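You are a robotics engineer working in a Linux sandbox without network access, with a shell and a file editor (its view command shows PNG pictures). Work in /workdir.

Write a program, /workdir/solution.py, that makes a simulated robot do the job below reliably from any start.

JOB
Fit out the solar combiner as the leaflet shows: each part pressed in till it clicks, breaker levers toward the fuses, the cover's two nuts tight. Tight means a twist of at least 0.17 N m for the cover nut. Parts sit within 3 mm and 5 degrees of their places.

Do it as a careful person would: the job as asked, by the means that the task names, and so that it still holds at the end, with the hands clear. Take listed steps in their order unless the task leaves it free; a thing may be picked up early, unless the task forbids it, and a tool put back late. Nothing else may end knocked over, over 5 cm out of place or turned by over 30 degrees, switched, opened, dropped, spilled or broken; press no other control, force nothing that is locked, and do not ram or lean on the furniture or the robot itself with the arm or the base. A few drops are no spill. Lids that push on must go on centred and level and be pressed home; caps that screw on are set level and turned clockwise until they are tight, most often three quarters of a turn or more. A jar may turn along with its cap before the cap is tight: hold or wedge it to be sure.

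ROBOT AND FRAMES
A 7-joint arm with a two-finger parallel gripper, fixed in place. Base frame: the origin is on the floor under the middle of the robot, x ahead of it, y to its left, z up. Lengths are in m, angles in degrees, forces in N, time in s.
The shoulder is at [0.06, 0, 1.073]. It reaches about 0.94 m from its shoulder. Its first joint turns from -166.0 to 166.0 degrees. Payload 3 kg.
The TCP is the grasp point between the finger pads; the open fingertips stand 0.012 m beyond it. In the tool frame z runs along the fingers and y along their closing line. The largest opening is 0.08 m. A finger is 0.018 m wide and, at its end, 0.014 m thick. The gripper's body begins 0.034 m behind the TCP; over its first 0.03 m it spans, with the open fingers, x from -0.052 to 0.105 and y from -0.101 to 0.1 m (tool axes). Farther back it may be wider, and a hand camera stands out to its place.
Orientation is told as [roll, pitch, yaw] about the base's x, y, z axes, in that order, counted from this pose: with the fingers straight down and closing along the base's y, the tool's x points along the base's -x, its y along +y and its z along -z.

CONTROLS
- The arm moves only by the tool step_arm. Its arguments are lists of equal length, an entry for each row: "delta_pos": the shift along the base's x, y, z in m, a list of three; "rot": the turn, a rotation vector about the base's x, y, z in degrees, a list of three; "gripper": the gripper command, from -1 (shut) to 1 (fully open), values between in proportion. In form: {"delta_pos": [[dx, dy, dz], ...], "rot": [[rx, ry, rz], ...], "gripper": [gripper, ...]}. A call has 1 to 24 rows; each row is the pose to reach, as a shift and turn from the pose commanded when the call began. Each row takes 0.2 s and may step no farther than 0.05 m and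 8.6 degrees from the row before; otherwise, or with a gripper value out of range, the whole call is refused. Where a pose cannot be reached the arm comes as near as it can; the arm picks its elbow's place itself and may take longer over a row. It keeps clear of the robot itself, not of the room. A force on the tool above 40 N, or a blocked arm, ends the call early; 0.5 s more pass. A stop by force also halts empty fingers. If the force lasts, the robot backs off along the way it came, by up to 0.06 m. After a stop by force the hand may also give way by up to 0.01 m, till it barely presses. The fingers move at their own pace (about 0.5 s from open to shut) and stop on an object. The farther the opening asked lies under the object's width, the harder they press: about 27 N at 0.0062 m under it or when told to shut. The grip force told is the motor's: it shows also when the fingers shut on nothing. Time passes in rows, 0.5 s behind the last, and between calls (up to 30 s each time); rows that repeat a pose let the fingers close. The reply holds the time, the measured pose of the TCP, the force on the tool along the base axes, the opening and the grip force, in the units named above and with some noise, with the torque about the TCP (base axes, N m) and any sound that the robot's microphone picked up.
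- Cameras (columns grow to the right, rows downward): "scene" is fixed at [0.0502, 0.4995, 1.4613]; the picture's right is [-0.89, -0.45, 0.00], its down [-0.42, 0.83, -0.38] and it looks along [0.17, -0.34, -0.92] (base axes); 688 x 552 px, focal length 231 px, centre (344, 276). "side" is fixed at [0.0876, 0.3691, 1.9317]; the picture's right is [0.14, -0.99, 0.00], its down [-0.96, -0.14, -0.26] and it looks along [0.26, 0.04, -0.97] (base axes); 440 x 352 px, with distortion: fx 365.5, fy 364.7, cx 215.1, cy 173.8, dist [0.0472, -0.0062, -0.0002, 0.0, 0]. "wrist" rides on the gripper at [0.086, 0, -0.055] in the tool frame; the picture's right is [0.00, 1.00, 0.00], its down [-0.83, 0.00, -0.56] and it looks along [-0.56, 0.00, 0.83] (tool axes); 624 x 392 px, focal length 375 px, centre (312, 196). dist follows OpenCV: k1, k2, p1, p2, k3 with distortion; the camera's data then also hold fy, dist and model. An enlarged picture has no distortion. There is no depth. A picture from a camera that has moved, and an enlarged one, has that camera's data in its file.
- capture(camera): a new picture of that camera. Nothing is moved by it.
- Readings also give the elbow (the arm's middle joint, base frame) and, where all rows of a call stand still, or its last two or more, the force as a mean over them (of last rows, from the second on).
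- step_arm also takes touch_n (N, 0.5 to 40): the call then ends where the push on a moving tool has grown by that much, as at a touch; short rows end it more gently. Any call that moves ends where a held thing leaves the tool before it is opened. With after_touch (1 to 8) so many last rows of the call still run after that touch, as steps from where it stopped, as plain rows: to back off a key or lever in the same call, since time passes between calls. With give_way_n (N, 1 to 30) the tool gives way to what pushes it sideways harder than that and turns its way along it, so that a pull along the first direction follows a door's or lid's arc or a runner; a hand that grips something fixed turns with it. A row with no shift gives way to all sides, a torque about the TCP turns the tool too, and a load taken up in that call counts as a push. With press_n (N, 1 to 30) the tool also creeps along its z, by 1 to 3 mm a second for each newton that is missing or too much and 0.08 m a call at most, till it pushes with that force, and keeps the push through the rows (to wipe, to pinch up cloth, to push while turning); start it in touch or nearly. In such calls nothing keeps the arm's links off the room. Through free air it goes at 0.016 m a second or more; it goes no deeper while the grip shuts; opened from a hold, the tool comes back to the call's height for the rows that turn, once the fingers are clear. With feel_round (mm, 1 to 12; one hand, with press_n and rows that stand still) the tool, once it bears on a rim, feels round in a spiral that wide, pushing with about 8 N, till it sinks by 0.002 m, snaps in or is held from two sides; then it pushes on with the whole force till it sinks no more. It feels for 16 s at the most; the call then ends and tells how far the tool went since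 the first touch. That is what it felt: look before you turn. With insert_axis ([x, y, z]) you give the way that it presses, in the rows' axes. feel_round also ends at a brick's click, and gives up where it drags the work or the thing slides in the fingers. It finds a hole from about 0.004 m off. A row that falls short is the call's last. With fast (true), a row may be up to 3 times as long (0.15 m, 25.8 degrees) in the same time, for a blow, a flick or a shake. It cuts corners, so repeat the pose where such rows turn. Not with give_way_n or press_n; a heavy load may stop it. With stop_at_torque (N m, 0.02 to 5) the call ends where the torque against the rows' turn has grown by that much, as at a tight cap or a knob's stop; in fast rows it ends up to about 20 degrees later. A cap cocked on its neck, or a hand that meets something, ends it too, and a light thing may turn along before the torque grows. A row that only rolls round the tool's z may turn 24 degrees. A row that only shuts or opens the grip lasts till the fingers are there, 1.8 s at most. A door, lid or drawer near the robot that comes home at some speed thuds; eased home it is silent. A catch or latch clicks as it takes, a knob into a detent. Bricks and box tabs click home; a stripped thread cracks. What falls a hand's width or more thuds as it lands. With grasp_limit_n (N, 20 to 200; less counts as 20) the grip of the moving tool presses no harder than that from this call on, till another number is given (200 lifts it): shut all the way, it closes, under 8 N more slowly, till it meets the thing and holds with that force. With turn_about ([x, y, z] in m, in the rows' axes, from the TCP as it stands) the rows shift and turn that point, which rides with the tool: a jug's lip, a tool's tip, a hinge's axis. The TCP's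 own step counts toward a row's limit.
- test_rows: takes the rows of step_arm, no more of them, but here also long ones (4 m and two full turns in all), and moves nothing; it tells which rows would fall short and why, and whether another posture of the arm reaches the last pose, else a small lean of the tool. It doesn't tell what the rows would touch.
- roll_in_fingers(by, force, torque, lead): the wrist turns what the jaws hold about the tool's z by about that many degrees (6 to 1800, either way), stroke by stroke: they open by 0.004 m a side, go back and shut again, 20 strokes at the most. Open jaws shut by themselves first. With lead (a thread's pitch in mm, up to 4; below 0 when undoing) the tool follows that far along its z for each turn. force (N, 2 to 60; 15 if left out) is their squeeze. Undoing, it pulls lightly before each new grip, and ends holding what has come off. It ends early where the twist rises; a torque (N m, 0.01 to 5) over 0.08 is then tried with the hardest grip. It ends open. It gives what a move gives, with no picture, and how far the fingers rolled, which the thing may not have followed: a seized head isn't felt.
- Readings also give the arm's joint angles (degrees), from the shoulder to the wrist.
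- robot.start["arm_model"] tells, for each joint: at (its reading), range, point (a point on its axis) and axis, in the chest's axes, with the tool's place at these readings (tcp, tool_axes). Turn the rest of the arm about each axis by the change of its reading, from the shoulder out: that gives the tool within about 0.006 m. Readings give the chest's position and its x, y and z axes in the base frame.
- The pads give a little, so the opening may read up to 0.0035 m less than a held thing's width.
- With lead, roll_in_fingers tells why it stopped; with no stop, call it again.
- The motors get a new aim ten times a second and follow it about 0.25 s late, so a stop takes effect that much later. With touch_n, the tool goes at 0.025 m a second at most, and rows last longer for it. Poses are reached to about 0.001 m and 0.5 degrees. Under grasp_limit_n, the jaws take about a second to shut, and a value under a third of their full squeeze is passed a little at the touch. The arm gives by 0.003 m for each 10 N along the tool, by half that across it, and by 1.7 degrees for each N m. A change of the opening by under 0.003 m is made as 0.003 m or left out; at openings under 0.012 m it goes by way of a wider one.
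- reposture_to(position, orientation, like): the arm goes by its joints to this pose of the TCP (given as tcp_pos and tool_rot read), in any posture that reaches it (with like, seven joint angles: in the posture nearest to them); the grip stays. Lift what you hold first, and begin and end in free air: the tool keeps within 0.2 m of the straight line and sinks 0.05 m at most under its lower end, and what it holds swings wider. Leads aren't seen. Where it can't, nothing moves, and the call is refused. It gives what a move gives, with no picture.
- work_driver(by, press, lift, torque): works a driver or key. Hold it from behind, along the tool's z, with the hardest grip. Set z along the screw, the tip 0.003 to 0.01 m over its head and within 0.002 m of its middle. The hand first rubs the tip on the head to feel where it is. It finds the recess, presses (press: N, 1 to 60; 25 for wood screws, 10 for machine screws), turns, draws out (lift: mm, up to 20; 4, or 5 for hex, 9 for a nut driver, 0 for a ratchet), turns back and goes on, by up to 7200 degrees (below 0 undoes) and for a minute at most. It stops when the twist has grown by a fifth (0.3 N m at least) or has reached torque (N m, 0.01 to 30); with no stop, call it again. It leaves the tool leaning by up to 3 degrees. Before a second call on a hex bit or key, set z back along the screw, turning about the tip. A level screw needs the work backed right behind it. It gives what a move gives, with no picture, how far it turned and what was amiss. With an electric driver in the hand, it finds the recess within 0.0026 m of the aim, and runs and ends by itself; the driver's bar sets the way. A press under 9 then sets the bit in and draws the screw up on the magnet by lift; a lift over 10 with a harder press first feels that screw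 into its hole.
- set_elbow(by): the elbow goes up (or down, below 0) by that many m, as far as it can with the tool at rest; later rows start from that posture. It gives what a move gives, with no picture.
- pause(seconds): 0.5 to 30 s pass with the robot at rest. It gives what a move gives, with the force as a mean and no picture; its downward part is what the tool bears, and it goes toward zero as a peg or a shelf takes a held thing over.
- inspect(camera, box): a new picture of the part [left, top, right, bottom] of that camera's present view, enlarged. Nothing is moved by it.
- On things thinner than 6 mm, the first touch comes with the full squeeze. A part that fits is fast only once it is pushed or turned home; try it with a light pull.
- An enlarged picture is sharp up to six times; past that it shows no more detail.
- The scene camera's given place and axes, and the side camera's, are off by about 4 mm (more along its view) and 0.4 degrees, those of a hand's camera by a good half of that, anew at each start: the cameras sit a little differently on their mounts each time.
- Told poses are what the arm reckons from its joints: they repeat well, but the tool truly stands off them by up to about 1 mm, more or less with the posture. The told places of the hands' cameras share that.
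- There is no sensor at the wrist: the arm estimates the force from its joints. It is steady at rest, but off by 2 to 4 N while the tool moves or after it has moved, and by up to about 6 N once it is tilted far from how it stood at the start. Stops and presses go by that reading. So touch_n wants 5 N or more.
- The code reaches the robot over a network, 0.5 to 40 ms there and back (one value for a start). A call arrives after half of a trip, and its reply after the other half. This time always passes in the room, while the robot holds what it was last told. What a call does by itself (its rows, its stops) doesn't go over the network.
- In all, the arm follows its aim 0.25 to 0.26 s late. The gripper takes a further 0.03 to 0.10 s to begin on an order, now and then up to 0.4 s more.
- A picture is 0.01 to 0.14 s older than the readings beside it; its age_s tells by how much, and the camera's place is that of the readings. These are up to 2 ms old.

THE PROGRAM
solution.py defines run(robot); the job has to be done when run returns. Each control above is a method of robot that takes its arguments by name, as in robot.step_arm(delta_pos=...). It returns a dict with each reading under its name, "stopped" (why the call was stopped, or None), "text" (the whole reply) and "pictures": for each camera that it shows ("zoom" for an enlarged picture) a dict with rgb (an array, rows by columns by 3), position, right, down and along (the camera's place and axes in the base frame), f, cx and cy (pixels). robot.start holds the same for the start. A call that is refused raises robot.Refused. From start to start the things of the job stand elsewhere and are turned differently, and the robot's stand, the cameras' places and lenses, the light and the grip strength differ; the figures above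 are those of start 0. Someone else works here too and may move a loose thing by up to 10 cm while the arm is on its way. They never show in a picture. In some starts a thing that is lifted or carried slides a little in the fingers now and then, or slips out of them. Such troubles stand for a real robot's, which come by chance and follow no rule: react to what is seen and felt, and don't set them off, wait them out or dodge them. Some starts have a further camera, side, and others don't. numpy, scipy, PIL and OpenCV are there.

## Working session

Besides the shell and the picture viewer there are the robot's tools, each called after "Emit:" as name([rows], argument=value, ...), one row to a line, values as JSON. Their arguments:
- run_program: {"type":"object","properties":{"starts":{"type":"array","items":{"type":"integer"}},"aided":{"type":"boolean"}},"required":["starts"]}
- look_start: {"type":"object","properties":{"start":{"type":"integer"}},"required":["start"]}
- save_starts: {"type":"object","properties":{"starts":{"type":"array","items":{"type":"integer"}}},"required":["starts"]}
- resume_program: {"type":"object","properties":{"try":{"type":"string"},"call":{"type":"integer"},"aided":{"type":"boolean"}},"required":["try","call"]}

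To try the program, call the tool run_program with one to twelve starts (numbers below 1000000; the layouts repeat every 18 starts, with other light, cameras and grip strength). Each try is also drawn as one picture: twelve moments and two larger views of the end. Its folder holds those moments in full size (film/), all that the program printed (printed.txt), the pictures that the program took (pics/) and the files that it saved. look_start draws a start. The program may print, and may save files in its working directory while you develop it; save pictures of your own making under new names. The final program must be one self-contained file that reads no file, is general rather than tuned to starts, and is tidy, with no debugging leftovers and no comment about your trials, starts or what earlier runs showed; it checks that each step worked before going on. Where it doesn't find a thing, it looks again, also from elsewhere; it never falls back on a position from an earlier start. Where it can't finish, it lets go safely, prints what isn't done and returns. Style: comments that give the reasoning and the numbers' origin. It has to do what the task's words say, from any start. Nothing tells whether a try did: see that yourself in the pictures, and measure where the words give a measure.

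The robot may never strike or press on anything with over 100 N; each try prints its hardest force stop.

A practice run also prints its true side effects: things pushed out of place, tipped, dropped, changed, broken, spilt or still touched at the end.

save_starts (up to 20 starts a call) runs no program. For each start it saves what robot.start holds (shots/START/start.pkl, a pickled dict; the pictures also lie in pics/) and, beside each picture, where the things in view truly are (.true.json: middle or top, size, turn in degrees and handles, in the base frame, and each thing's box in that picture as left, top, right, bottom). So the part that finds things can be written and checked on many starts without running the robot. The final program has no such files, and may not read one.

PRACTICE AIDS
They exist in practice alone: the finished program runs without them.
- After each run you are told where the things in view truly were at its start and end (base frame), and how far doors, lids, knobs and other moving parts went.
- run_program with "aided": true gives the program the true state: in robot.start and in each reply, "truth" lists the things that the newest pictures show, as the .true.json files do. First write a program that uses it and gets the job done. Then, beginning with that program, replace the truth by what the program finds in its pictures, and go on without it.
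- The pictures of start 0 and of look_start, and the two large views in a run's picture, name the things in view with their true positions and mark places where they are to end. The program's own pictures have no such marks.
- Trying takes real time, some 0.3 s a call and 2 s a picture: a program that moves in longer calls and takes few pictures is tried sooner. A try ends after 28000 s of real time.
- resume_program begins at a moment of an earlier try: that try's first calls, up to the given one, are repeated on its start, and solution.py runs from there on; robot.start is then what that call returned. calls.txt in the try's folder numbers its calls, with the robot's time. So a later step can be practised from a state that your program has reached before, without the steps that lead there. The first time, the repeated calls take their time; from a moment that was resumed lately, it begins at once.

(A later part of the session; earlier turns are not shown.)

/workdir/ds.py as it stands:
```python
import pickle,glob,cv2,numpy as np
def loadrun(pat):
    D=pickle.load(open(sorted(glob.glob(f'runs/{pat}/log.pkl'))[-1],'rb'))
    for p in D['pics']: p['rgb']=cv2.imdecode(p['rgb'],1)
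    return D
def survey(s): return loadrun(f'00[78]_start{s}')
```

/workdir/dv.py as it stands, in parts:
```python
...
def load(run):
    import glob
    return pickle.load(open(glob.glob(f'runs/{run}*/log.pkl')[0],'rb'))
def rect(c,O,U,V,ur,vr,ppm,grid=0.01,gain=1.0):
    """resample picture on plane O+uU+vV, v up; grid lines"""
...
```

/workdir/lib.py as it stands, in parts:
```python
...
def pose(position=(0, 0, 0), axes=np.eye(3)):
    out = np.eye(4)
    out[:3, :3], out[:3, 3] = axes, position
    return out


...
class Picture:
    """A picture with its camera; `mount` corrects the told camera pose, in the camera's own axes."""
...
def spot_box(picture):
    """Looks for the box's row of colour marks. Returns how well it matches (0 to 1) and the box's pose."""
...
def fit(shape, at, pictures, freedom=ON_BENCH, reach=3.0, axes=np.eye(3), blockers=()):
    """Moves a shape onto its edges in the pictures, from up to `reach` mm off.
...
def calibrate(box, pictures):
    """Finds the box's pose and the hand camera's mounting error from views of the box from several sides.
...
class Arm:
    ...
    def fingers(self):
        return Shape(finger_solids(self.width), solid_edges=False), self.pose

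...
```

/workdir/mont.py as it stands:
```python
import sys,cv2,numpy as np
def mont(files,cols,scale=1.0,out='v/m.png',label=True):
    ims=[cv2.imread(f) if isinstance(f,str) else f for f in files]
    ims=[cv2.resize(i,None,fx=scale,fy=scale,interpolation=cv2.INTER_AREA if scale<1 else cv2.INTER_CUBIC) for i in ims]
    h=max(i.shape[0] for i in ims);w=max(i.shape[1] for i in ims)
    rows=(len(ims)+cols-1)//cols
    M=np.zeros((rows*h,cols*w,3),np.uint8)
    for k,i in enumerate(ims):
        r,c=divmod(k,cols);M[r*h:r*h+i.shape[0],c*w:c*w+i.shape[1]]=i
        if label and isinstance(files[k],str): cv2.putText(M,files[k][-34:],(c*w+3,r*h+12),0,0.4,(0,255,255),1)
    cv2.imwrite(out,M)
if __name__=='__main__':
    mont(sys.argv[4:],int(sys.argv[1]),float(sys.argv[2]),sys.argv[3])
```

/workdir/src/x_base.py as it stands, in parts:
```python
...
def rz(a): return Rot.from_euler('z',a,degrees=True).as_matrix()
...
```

```bash
cd /workdir; python3 - <<'E'
from ds import *; from mont import mont
ims=[]
for s in (1,6,12,13,16):
    D=survey(s); ims+=[d['rgb'][...,::-1].copy() for d in D['pics'][3:6]]
mont(ims,3)
E
```

```text
(no output)
```

View /workdir/v/m.png

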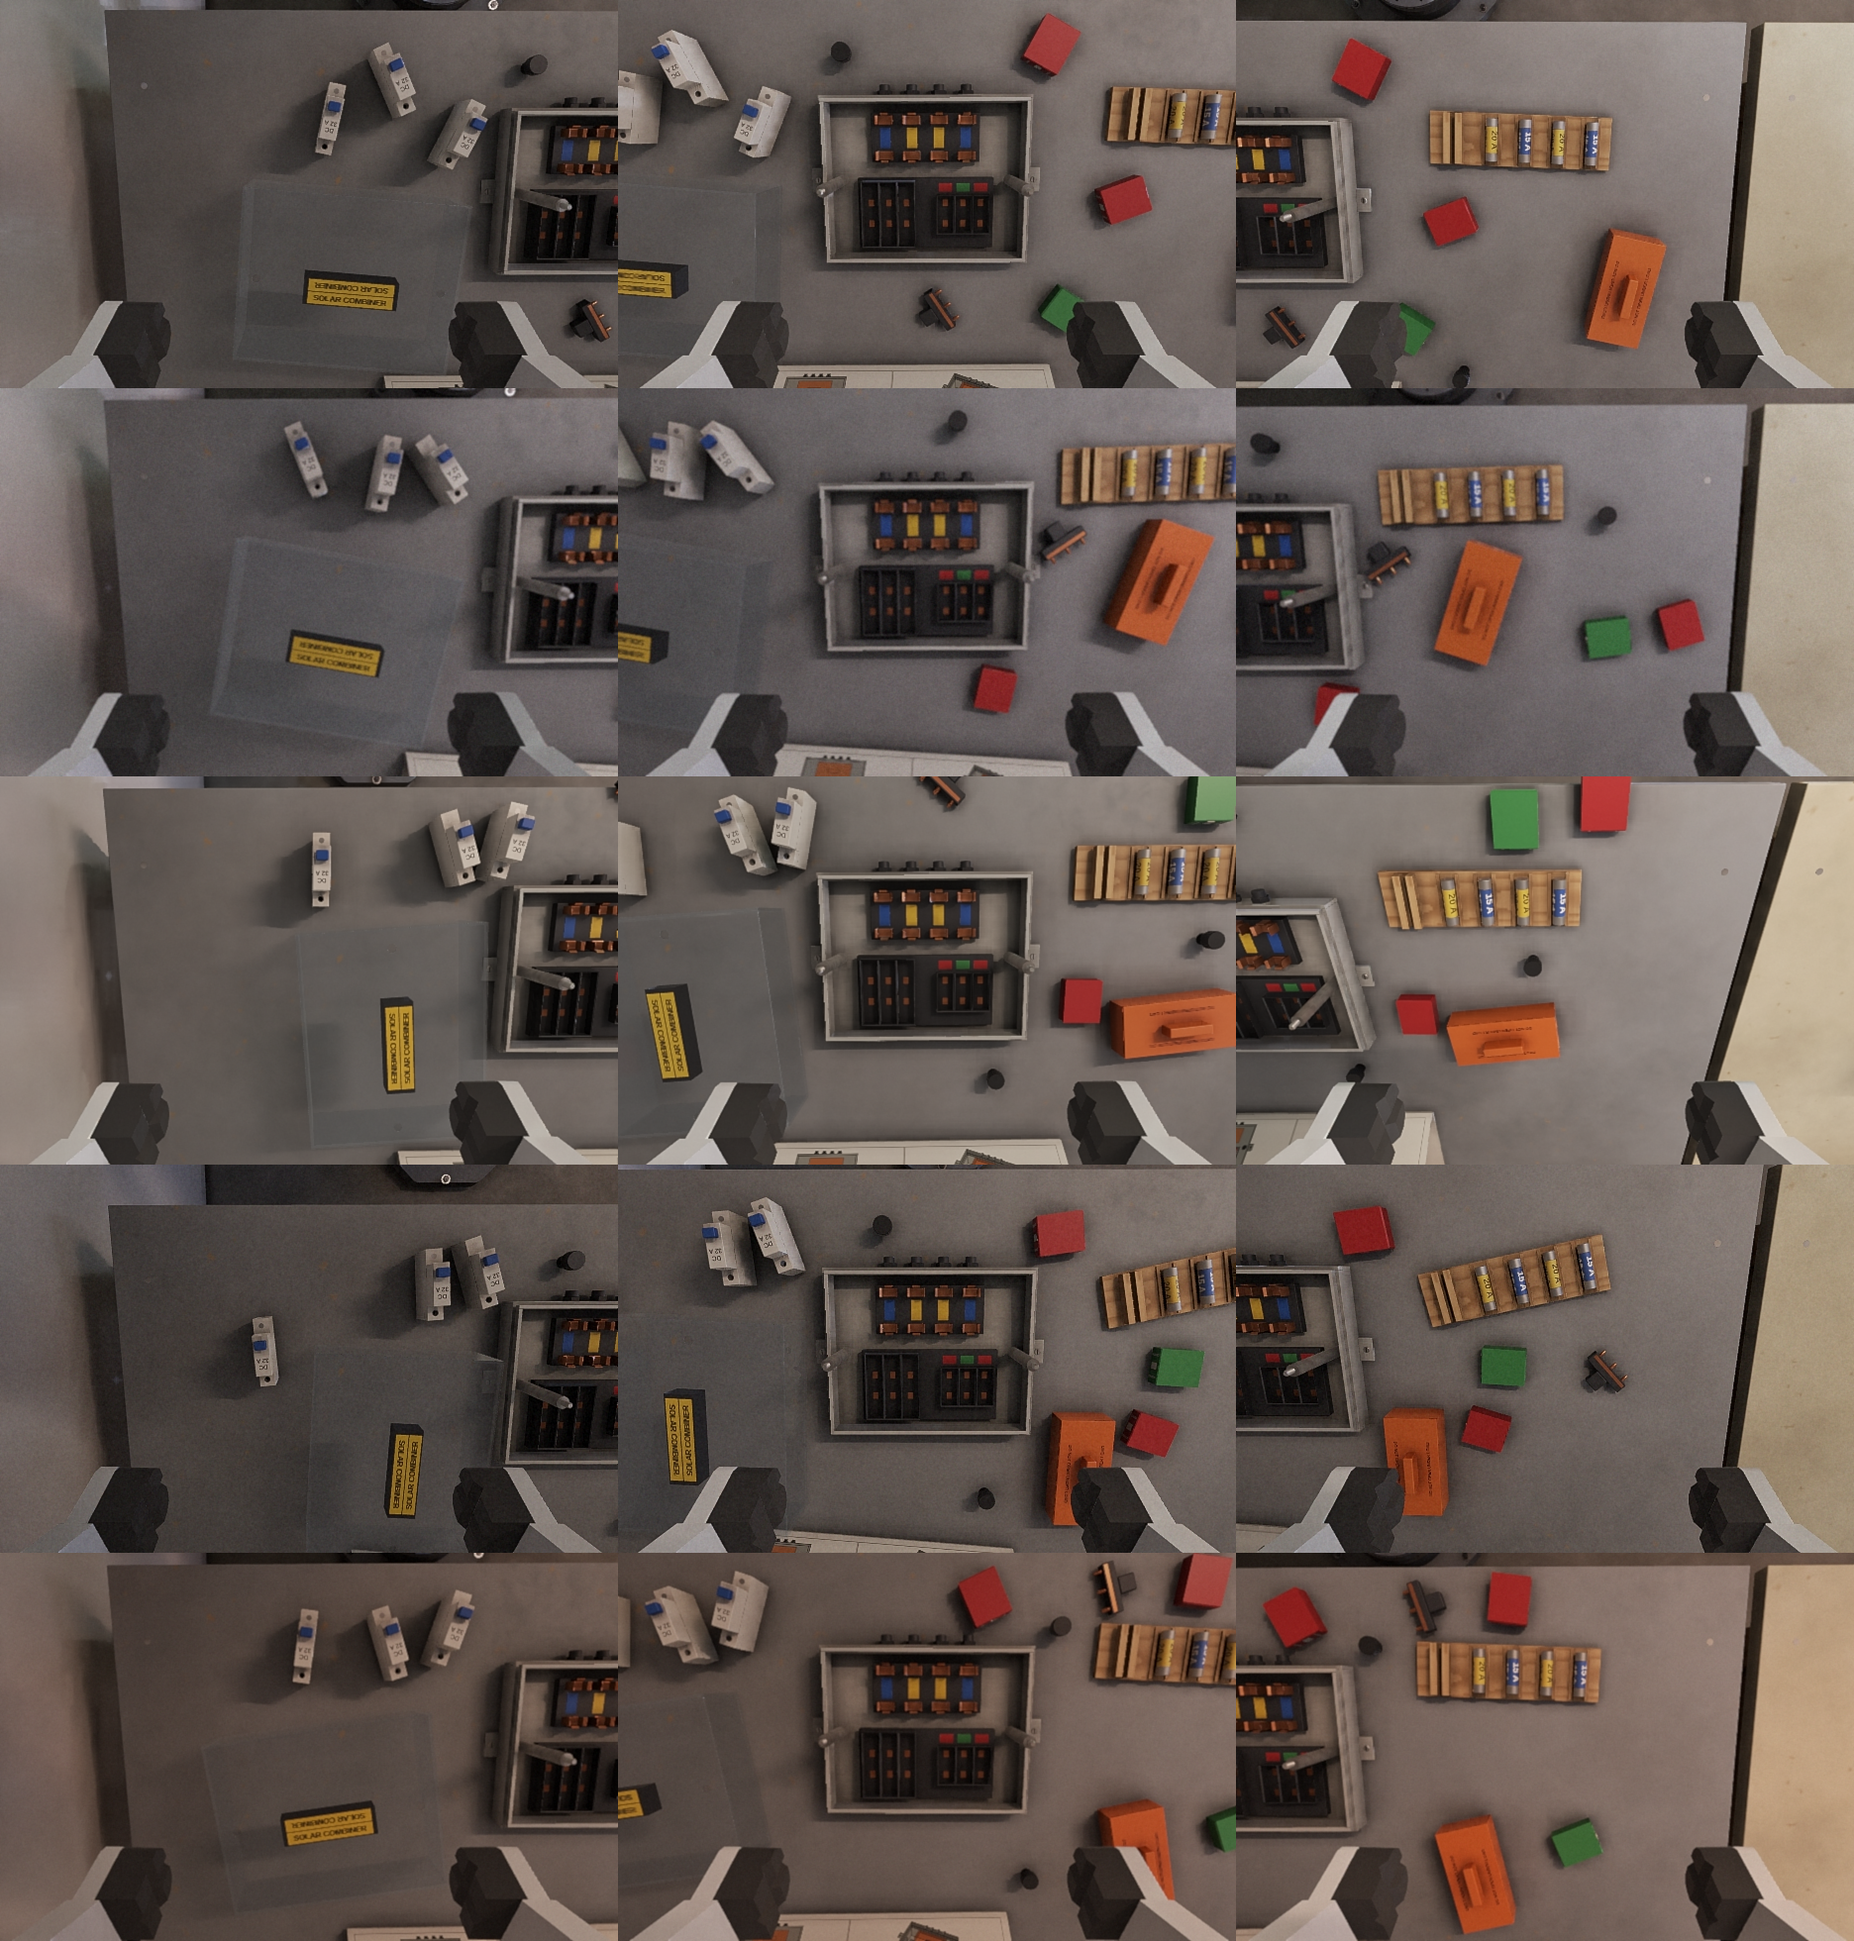

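```bash
cd /workdir
python3 - <<'E'
from dv import *
import lib
from lib import Picture,spot_box,calibrate
L=load('006')
P=[Picture(L[i]) for i in (6,11,16)]
b,m=calibrate(spot_box(P[0])[1],P)
def cam(i):
    p=Picture(L[i],m); d=dict(L[i]); d['position']=p.eye; d['right'],d['down'],d['along']=p.pose[:3,:3].T; return d
def R_(i,O,yaw,plane,off,ur,vr,ppm,grid=0.005):
    R=rz(yaw); O=np.array([O[0],O[1],0.74]); a,b,n={'xy':(0,1,2),'yz':(1,2,0),'xz':(0,2,1)}[plane]; c=cam(i)
    print(i,np.round(R.T@(c['position']-O),3))
    return rect(c,O+R[:,n]*off,R[:,a],R[:,b],ur,vr,ppm,grid,1.5)
n=(0.098,0.806); d=cam(35)['position'][:2]-n; ny=np.degrees(np.arctan2(d[1],d[0]))
g=(0.198,0.852)
ims=[R_(35,n,ny,'yz',0,(-.02,.02),(-.01,.035),9000),
R_(36,g,141,'xy',0.052,(-.075,.075),(-.045,.045),4200,.01),
R_(36,g,141,'xy',0.034,(-.075,.075),(-.045,.045),4200,.01),
R_(38,(0.081,0.711),-45,'xy',0.008,(-.115,.115),(-.05,.06),2750,.01),
R_(39,(0.593,0.437),49,'xy',0.094,(-.05,.05),(-.03,.03),6000),
R_(39,(0.593,0.437),49,'xy',0.074,(-.14,.14),(-.11,.11),2000,.02)]
mont(ims,3)
E
```

```text
35 [0.151 0.    0.141]
36 [-0.141  0.01   0.211]
36 [-0.141  0.01   0.211]
38 [-0.005 -0.124  0.194]
39 [-0.203 -0.     0.342]
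39 [-0.203 -0.     0.342]
```

View /workdir/v/m.png

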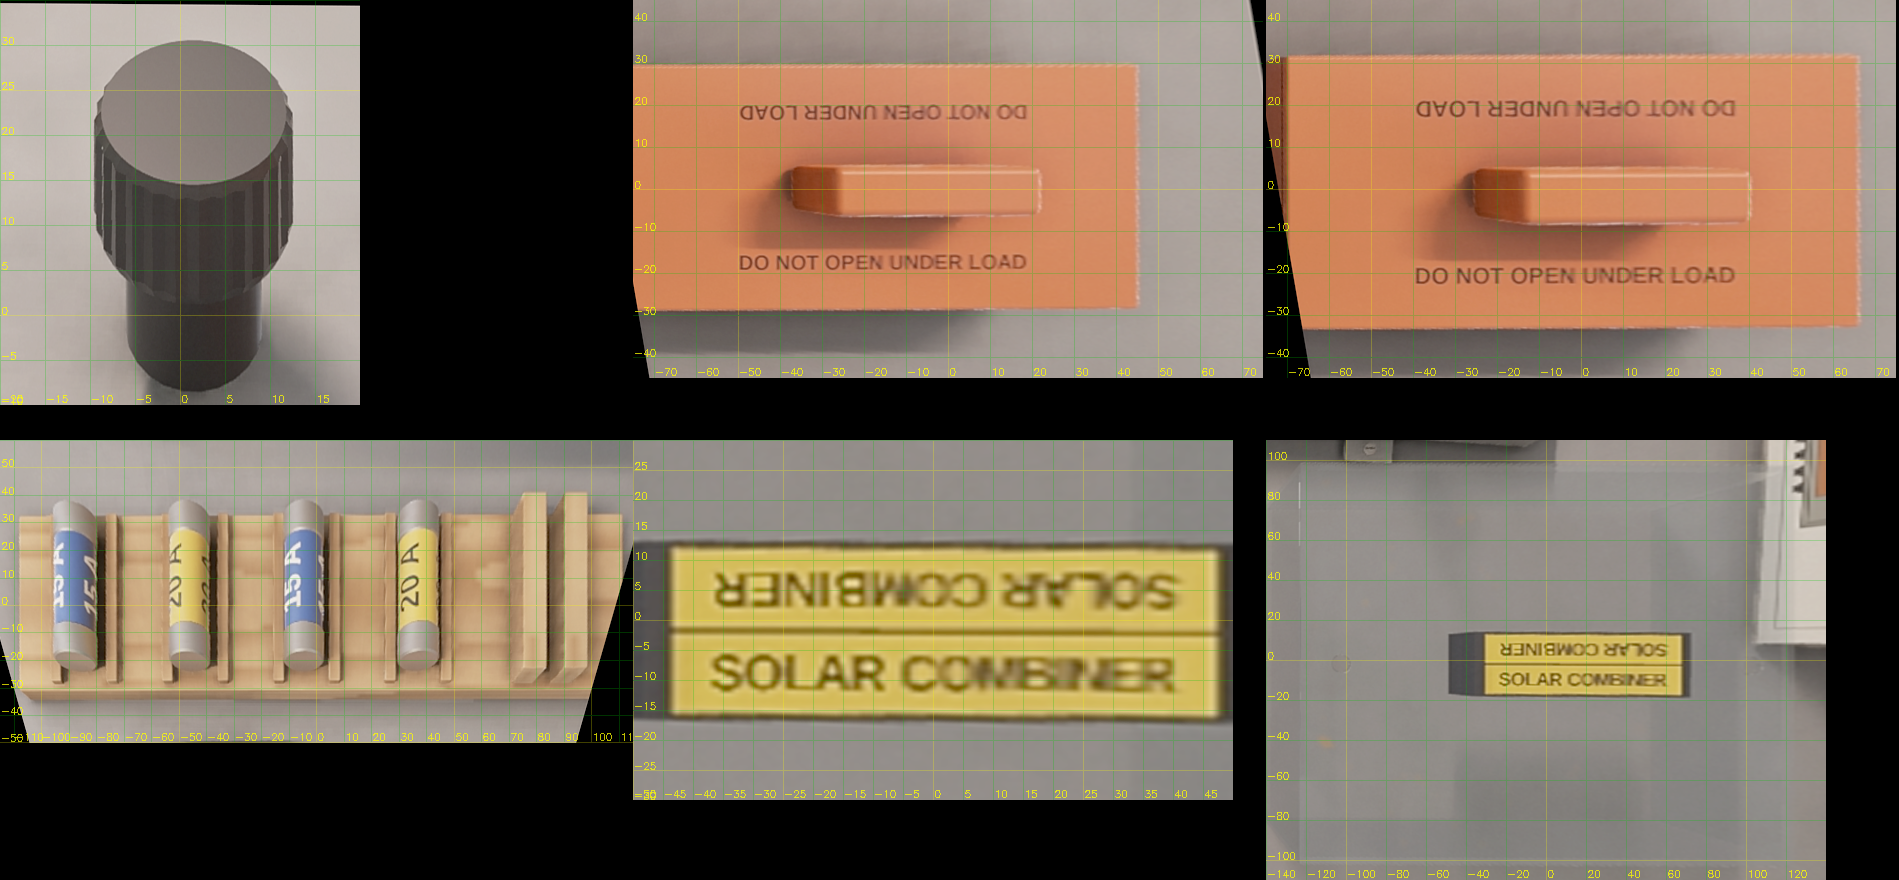

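```bash
cd /workdir && ls && ls src && cat src/a_head.py src/b_kin.py src/c_shape.py src/d_models.py
```

```text
ba.py
ba2.py
ba3.py
boxes0.pkl
ds.py
dv.py
lib.py
mont.py
pics
q12.pkl
runs
rv.py
shots
solution.py
src
start0
truth.py
v
a_head.py
b_kin.py
c_shape.py
d_models.py
e1.py
e2.py
e3.py
e_vision.py
f_fit.py
g_arm.py
x_base.py
x_dev.py
"""Fits out the solar combiner in the leaflet's order.

Surge plugs (red, green, red), breakers, comb bar, fuses (blue, yellow, yellow,
blue), fuse guard, clear cover, cover nuts.

Everything is located by fitting edge models to the hand camera's pictures. Just
before a part goes in, part and box are measured in one picture, so the errors of
the camera and of the arm cancel and a slide in the fingers is allowed for.

Poses are 4 x 4 matrices. Lengths are in m (shapes are given in mm), angles in degrees.
"""
import itertools
import re

import cv2
import numpy as np
from scipy.spatial import ConvexHull
from scipy.spatial.transform import Rotation

MM = 0.001
UP = np.array([0.0, 0.0, 1.0])
TABLE_Z = 0.740  # height of the bench top


class Trouble(Exception):
    """A step did not work out; the message says what was seen or felt."""


# ---------------------------------------------------------------- poses

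def pose(position=(0, 0, 0), axes=np.eye(3)):
    out = np.eye(4)
    out[:3, :3], out[:3, 3] = axes, position
    return out


def shift(x=0.0, y=0.0, z=0.0):
    return pose((x, y, z))


def turn(axis, degrees):
    i, j = {'x': (1, 2), 'y': (2, 0), 'z': (0, 1)}[axis]
    out, c, s = np.eye(4), np.cos(np.radians(degrees)), np.sin(np.radians(degrees))
    out[i, i], out[i, j], out[j, i], out[j, j] = c, -s, s, c
    return out


def twist(v):
    """Pose from a shift (m) and a rotation vector (rad)."""
    return pose(v[:3], Rotation.from_rotvec(v[3:6]).as_matrix())


def inverse(p):
    return pose(-p[:3, :3].T @ p[:3, 3], p[:3, :3].T)


def apply(p, points):
    return np.asarray(points, float) @ p[:3, :3].T + p[:3, 3]


def heading(v):
    return float(np.degrees(np.arctan2(v[1], v[0])))


def wrap(degrees, period=360.0):
    return (degrees + period / 2) % period - period / 2


def turn_between(a, b):
    """Rotation vector (degrees, base axes) that takes pose a to pose b."""
    return Rotation.from_matrix(b[:3, :3] @ a[:3, :3].T).as_rotvec(degrees=True)


def apart(a, b):
    """Distance and angle between two poses."""
    return float(np.linalg.norm(a[:3, 3] - b[:3, 3])), float(np.linalg.norm(turn_between(a, b)))


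def raised(p, by):
    return shift(z=by) @ p


def at_height(p, z):
    return raised(p, z - p[2, 3])


FINGERS_DOWN = turn('y', 180)


def tool_pose(position, yaw, lean=0.0):
    """Fingers down. A lean above 0 lifts the camera's side, about the closing line."""
    return pose(position) @ turn('z', yaw) @ turn('y', lean) @ FINGERS_DOWN


def tool_yaw(p):
    return heading(p[:3, 1]) - 90


# ---------------------------------------------------------------- kinematics

class Chain:
    """The arm's joints as robot.start tells them; used to plan what can be reached."""

    def __init__(self, start):
        model = start['arm_model']
        chest = pose(start['chest position'], np.array(start['chest axes']).T)
        self.zero = np.array(model['at'], float)
        self.low, self.high = np.array(model['range'], float).T
        self.points = apply(chest, model['point'])
        self.axes = np.array(model['axis']) @ chest[:3, :3].T
        self.axes /= np.linalg.norm(self.axes, axis=1)[:, None]
        self.tool = chest @ pose(model['tcp'], Rotation.from_matrix(np.array(model['tool_axes']).T).as_matrix())
        self.shoulder = self.points[0]
        self.skew = np.array([np.cross(np.eye(3), a) for a in self.axes])

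    def forward(self, joints):
        """The tool's pose, and a point on and the axis of each joint."""
        angle = np.radians(joints - self.zero)[:, None, None]
        turns = np.eye(3) + np.sin(angle) * self.skew + (1 - np.cos(angle)) * (self.skew @ self.skew)
        axes, position = np.eye(3), np.zeros(3)
        points, lines = np.empty((7, 3)), np.empty((7, 3))
        for k in range(7):
            points[k], lines[k] = axes @ self.points[k] + position, axes @ self.axes[k]
            axes = axes @ turns[k]
            position = points[k] - axes @ self.points[k]
        return pose(position, axes) @ self.tool, points, lines

    def bearing(self, p):
        return heading(p[:3, 3] - self.shoulder)

    def solve(self, goal, spare=6.0):
        """Joint angles for a pose, elbow up and `spare` degrees inside each limit, or None."""
        bearing = self.bearing(goal)
        roll = wrap(bearing - tool_yaw(goal) + 45) - 45  # the last joint's range is centred on -45
        joints = np.array([bearing, 25, 0, 100, 0, 55, roll], float)
        low, high = self.low + spare, self.high - spare
        low[3] = 36.0  # the elbow is straight at 27 degrees
        for _ in range(40):
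            now, points, lines = self.forward(joints)
            miss = np.r_[goal[:3, 3] - now[:3, 3], 0.3 * np.radians(turn_between(now, goal))]
            if np.linalg.norm(miss) < 3e-4:
                return joints
            jacobian = np.r_[np.cross(lines, now[:3, 3] - points).T, 0.3 * lines.T]
            jacobian[:, 2] *= 0.3  # swing the elbow sideways only where that is needed
            step = jacobian.T @ np.linalg.solve(jacobian @ jacobian.T + 2e-4 * np.eye(6), miss)
            step[2] *= 0.3
            step = np.degrees(step)
            joints = np.clip(joints + step * min(1.0, 25 / np.abs(step).max()), low, high)
        return None


# ---------------------------------------------------------------- shapes

def block(x, y, z, bevel=(0, 0)):
    """Corners of a block from its three ranges; bevel cuts its lower and its upper rim."""
    rings = [(z[0], bevel[0]), (z[0] + bevel[0], 0), (z[1] - bevel[1], 0), (z[1], bevel[1])]
    return [(a, b, h) for h, cut in rings for a in (x[0] + cut, x[1] - cut) for b in (y[0] + cut, y[1] - cut)]


def round_bar(diameter, span, centre=(0, 0), axis='z'):
    angles = np.arange(24) * np.pi / 12
    ring = np.c_[np.cos(angles), np.sin(angles)] * diameter / 2 + centre
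    return [(a, b, h) if axis == 'z' else (a, h, b) for h in span for a, b in ring]


def patch(x, y, z, facing):
    """A flat rectangle: a range along two axes, one number along the axis that it faces."""
    a, b, c, d = itertools.product(*(v if np.ndim(v) else (v,) for v in (x, y, z)))
    return np.array([a, b, d, c], float), np.array(facing, float)


def disc(diameter, x, y, z):
    return np.array(round_bar(diameter, (z,), (x, y)))[::2], UP


class Shape:
    """Convex solids and flat prints, with sample points along the edges that a camera can see."""

    def __init__(self, solids, prints=(), spacing=2.5, solid_edges=True):
        self.planes, rows = [], []
        for corners in solids:
            hull = ConvexHull(np.unique(np.array(corners, float), axis=0) * MM)
            self.planes.append(np.unique(hull.equations.round(6), axis=0))
            for face, others in enumerate(hull.neighbors if solid_edges else ()):
                for k, other in enumerate(others):
                    n1, n2 = hull.equations[face, :3], hull.equations[other, :3]
                    if face < other and n1 @ n2 < 0.999:
                        a, b = hull.points[np.delete(hull.simplices[face], k)]
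                        rows += self._along(a, b, n1, n2, n1 @ n2 < 0.8, False, spacing)
        for corners, normal in prints:
            for a, b in zip(corners * MM, np.roll(corners, -1, 0) * MM):
                rows += self._along(a, b, normal, normal, True, True, spacing)
        self.point, self.tangent, self.n1, self.n2, self.crease, self.printed = (
            [np.array(column) for column in zip(*rows)] if rows else [None] * 6)
        self.corners = np.concatenate([np.array(s, float) for s in solids]) * MM
        self.low, self.high = self.corners.min(0), self.corners.max(0)
        self.middle = (self.low + self.high) / 2

    @staticmethod
    def _along(a, b, n1, n2, crease, printed, spacing):
        length = np.linalg.norm(b - a)
        count = int(round(length / (spacing * MM))) or int(length > MM)
        return [(a + (b - a) * (k + 1) / (count + 1), (b - a) / length, n1, n2, crease, printed) for k in range(count)]

    def distance(self, points):
        """How far points (own frame) lie outside; never more than the true distance."""
        return np.min([(points @ p[:, :3].T + p[:, 3]).max(1) for p in self.planes], axis=0)

    def hides(self, points, eye, grown=-0.3 * MM):
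        """Which lines of sight (own frame) pass through the shape."""
        hidden = np.zeros(len(points), bool)
        for p in self.planes:
            gap = points @ p[:, :3].T + p[:, 3] - grown
            rate = (eye - points) @ p[:, :3].T
            when = -gap / np.where(np.abs(rate) < 1e-12, 1e-12, rate)
            enter, leave = np.where(rate < 0, when, 0).max(1), np.where(rate >= 0, when, 1).min(1)
            hidden |= np.maximum(enter, 0) < np.minimum(leave, 1)
        return hidden

    def edges(self, at, eye, blockers=()):
        """Indices of the samples seen from `eye`: outline, creases and prints."""
        own_eye = apply(inverse(at), eye)
        sight = own_eye - self.point
        sight /= np.linalg.norm(sight, axis=1)[:, None]
        c1, c2 = (sight * self.n1).sum(1), (sight * self.n2).sum(1)
        index = np.flatnonzero((c1 * c2 < 0) | (self.crease & (np.minimum(c1, c2) > 0.12)))
        index = index[~self.hides(self.point[index], own_eye)]
        points = apply(at, self.point[index])
        seen = np.ones(len(index), bool)
        for shape, where in blockers:
            back = inverse(where)
            seen &= ~shape.hides(apply(back, points), apply(back, eye), grown=1.0 * MM)
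        return index[seen]


# All sizes below were measured in calibrated close-up pictures of the kit.
# The box's frame: origin on the bench under its middle, x toward the breakers, y to the rear.
FLOOR = 16.3  # the floor of the pockets, which is also the level of the colour marks
POCKET_Y, CLIP_Y = 40.0, -52.0
PLUG_POCKETS = (('red plug', -67.0), ('green plug', -45.5), ('red plug', -24.0))
BREAKER_POCKETS = (24.0, 45.5, 67.0)
FUSE_CLIPS = (('blue fuse', -48.0), ('yellow fuse', -16.0), ('yellow fuse', 16.0), ('blue fuse', 48.0))
POSTS = (-103.0, 103.0)
POST_TOP, STUD_TOP, RIM_TOP = 95.5, 106.0, 33.0


def _box():
    marks = [(x, CLIP_Y, 12.2, 24.2) for _, x in FUSE_CLIPS] + [(x, 8, 16.2, 10.2) for _, x in PLUG_POCKETS]
    pockets = [x for _, x in PLUG_POCKETS] + list(BREAKER_POCKETS)
    marks += [(x, POCKET_Y + dy, 6.2, 8.2) for x in pockets for dy in (-13, 13)]
    prints = [patch((x - w / 2, x + w / 2), (y - d / 2, y + d / 2), FLOOR, UP) for x, y, w, d in marks]
    solids = [block((-124, 124), span, (0, RIM_TOP)) for span in ((-101, -93), (93, 101))]
    solids += [block(span, (-101, 101), (0, RIM_TOP)) for span in ((-124, -116), (116, 124))]
    solids += [round_bar(16, (0, STUD_TOP), (x, 0)) for x in POSTS]
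    for centre, half in ((-45.5, 23), (45.5, 39.5)):
        y, z = (POCKET_Y - half - 1.5, POCKET_Y + half + 1.5), (0, FLOOR + 11)
        solids += [block((x - 1.5, x + 1.5), y, z) for x in centre + 21.5 * np.arange(-1.5, 2)]
        solids += [block((centre - 33, centre + 33), (e - 1, e + 1), z) for e in (POCKET_Y - half, POCKET_Y + half)]
    solids += [block((-60, 60), span, (0, FLOOR + 19)) for span in ((-81, -67), (-37, -23))]
    return Shape(solids, prints, solid_edges=False)


BOX = _box()
```

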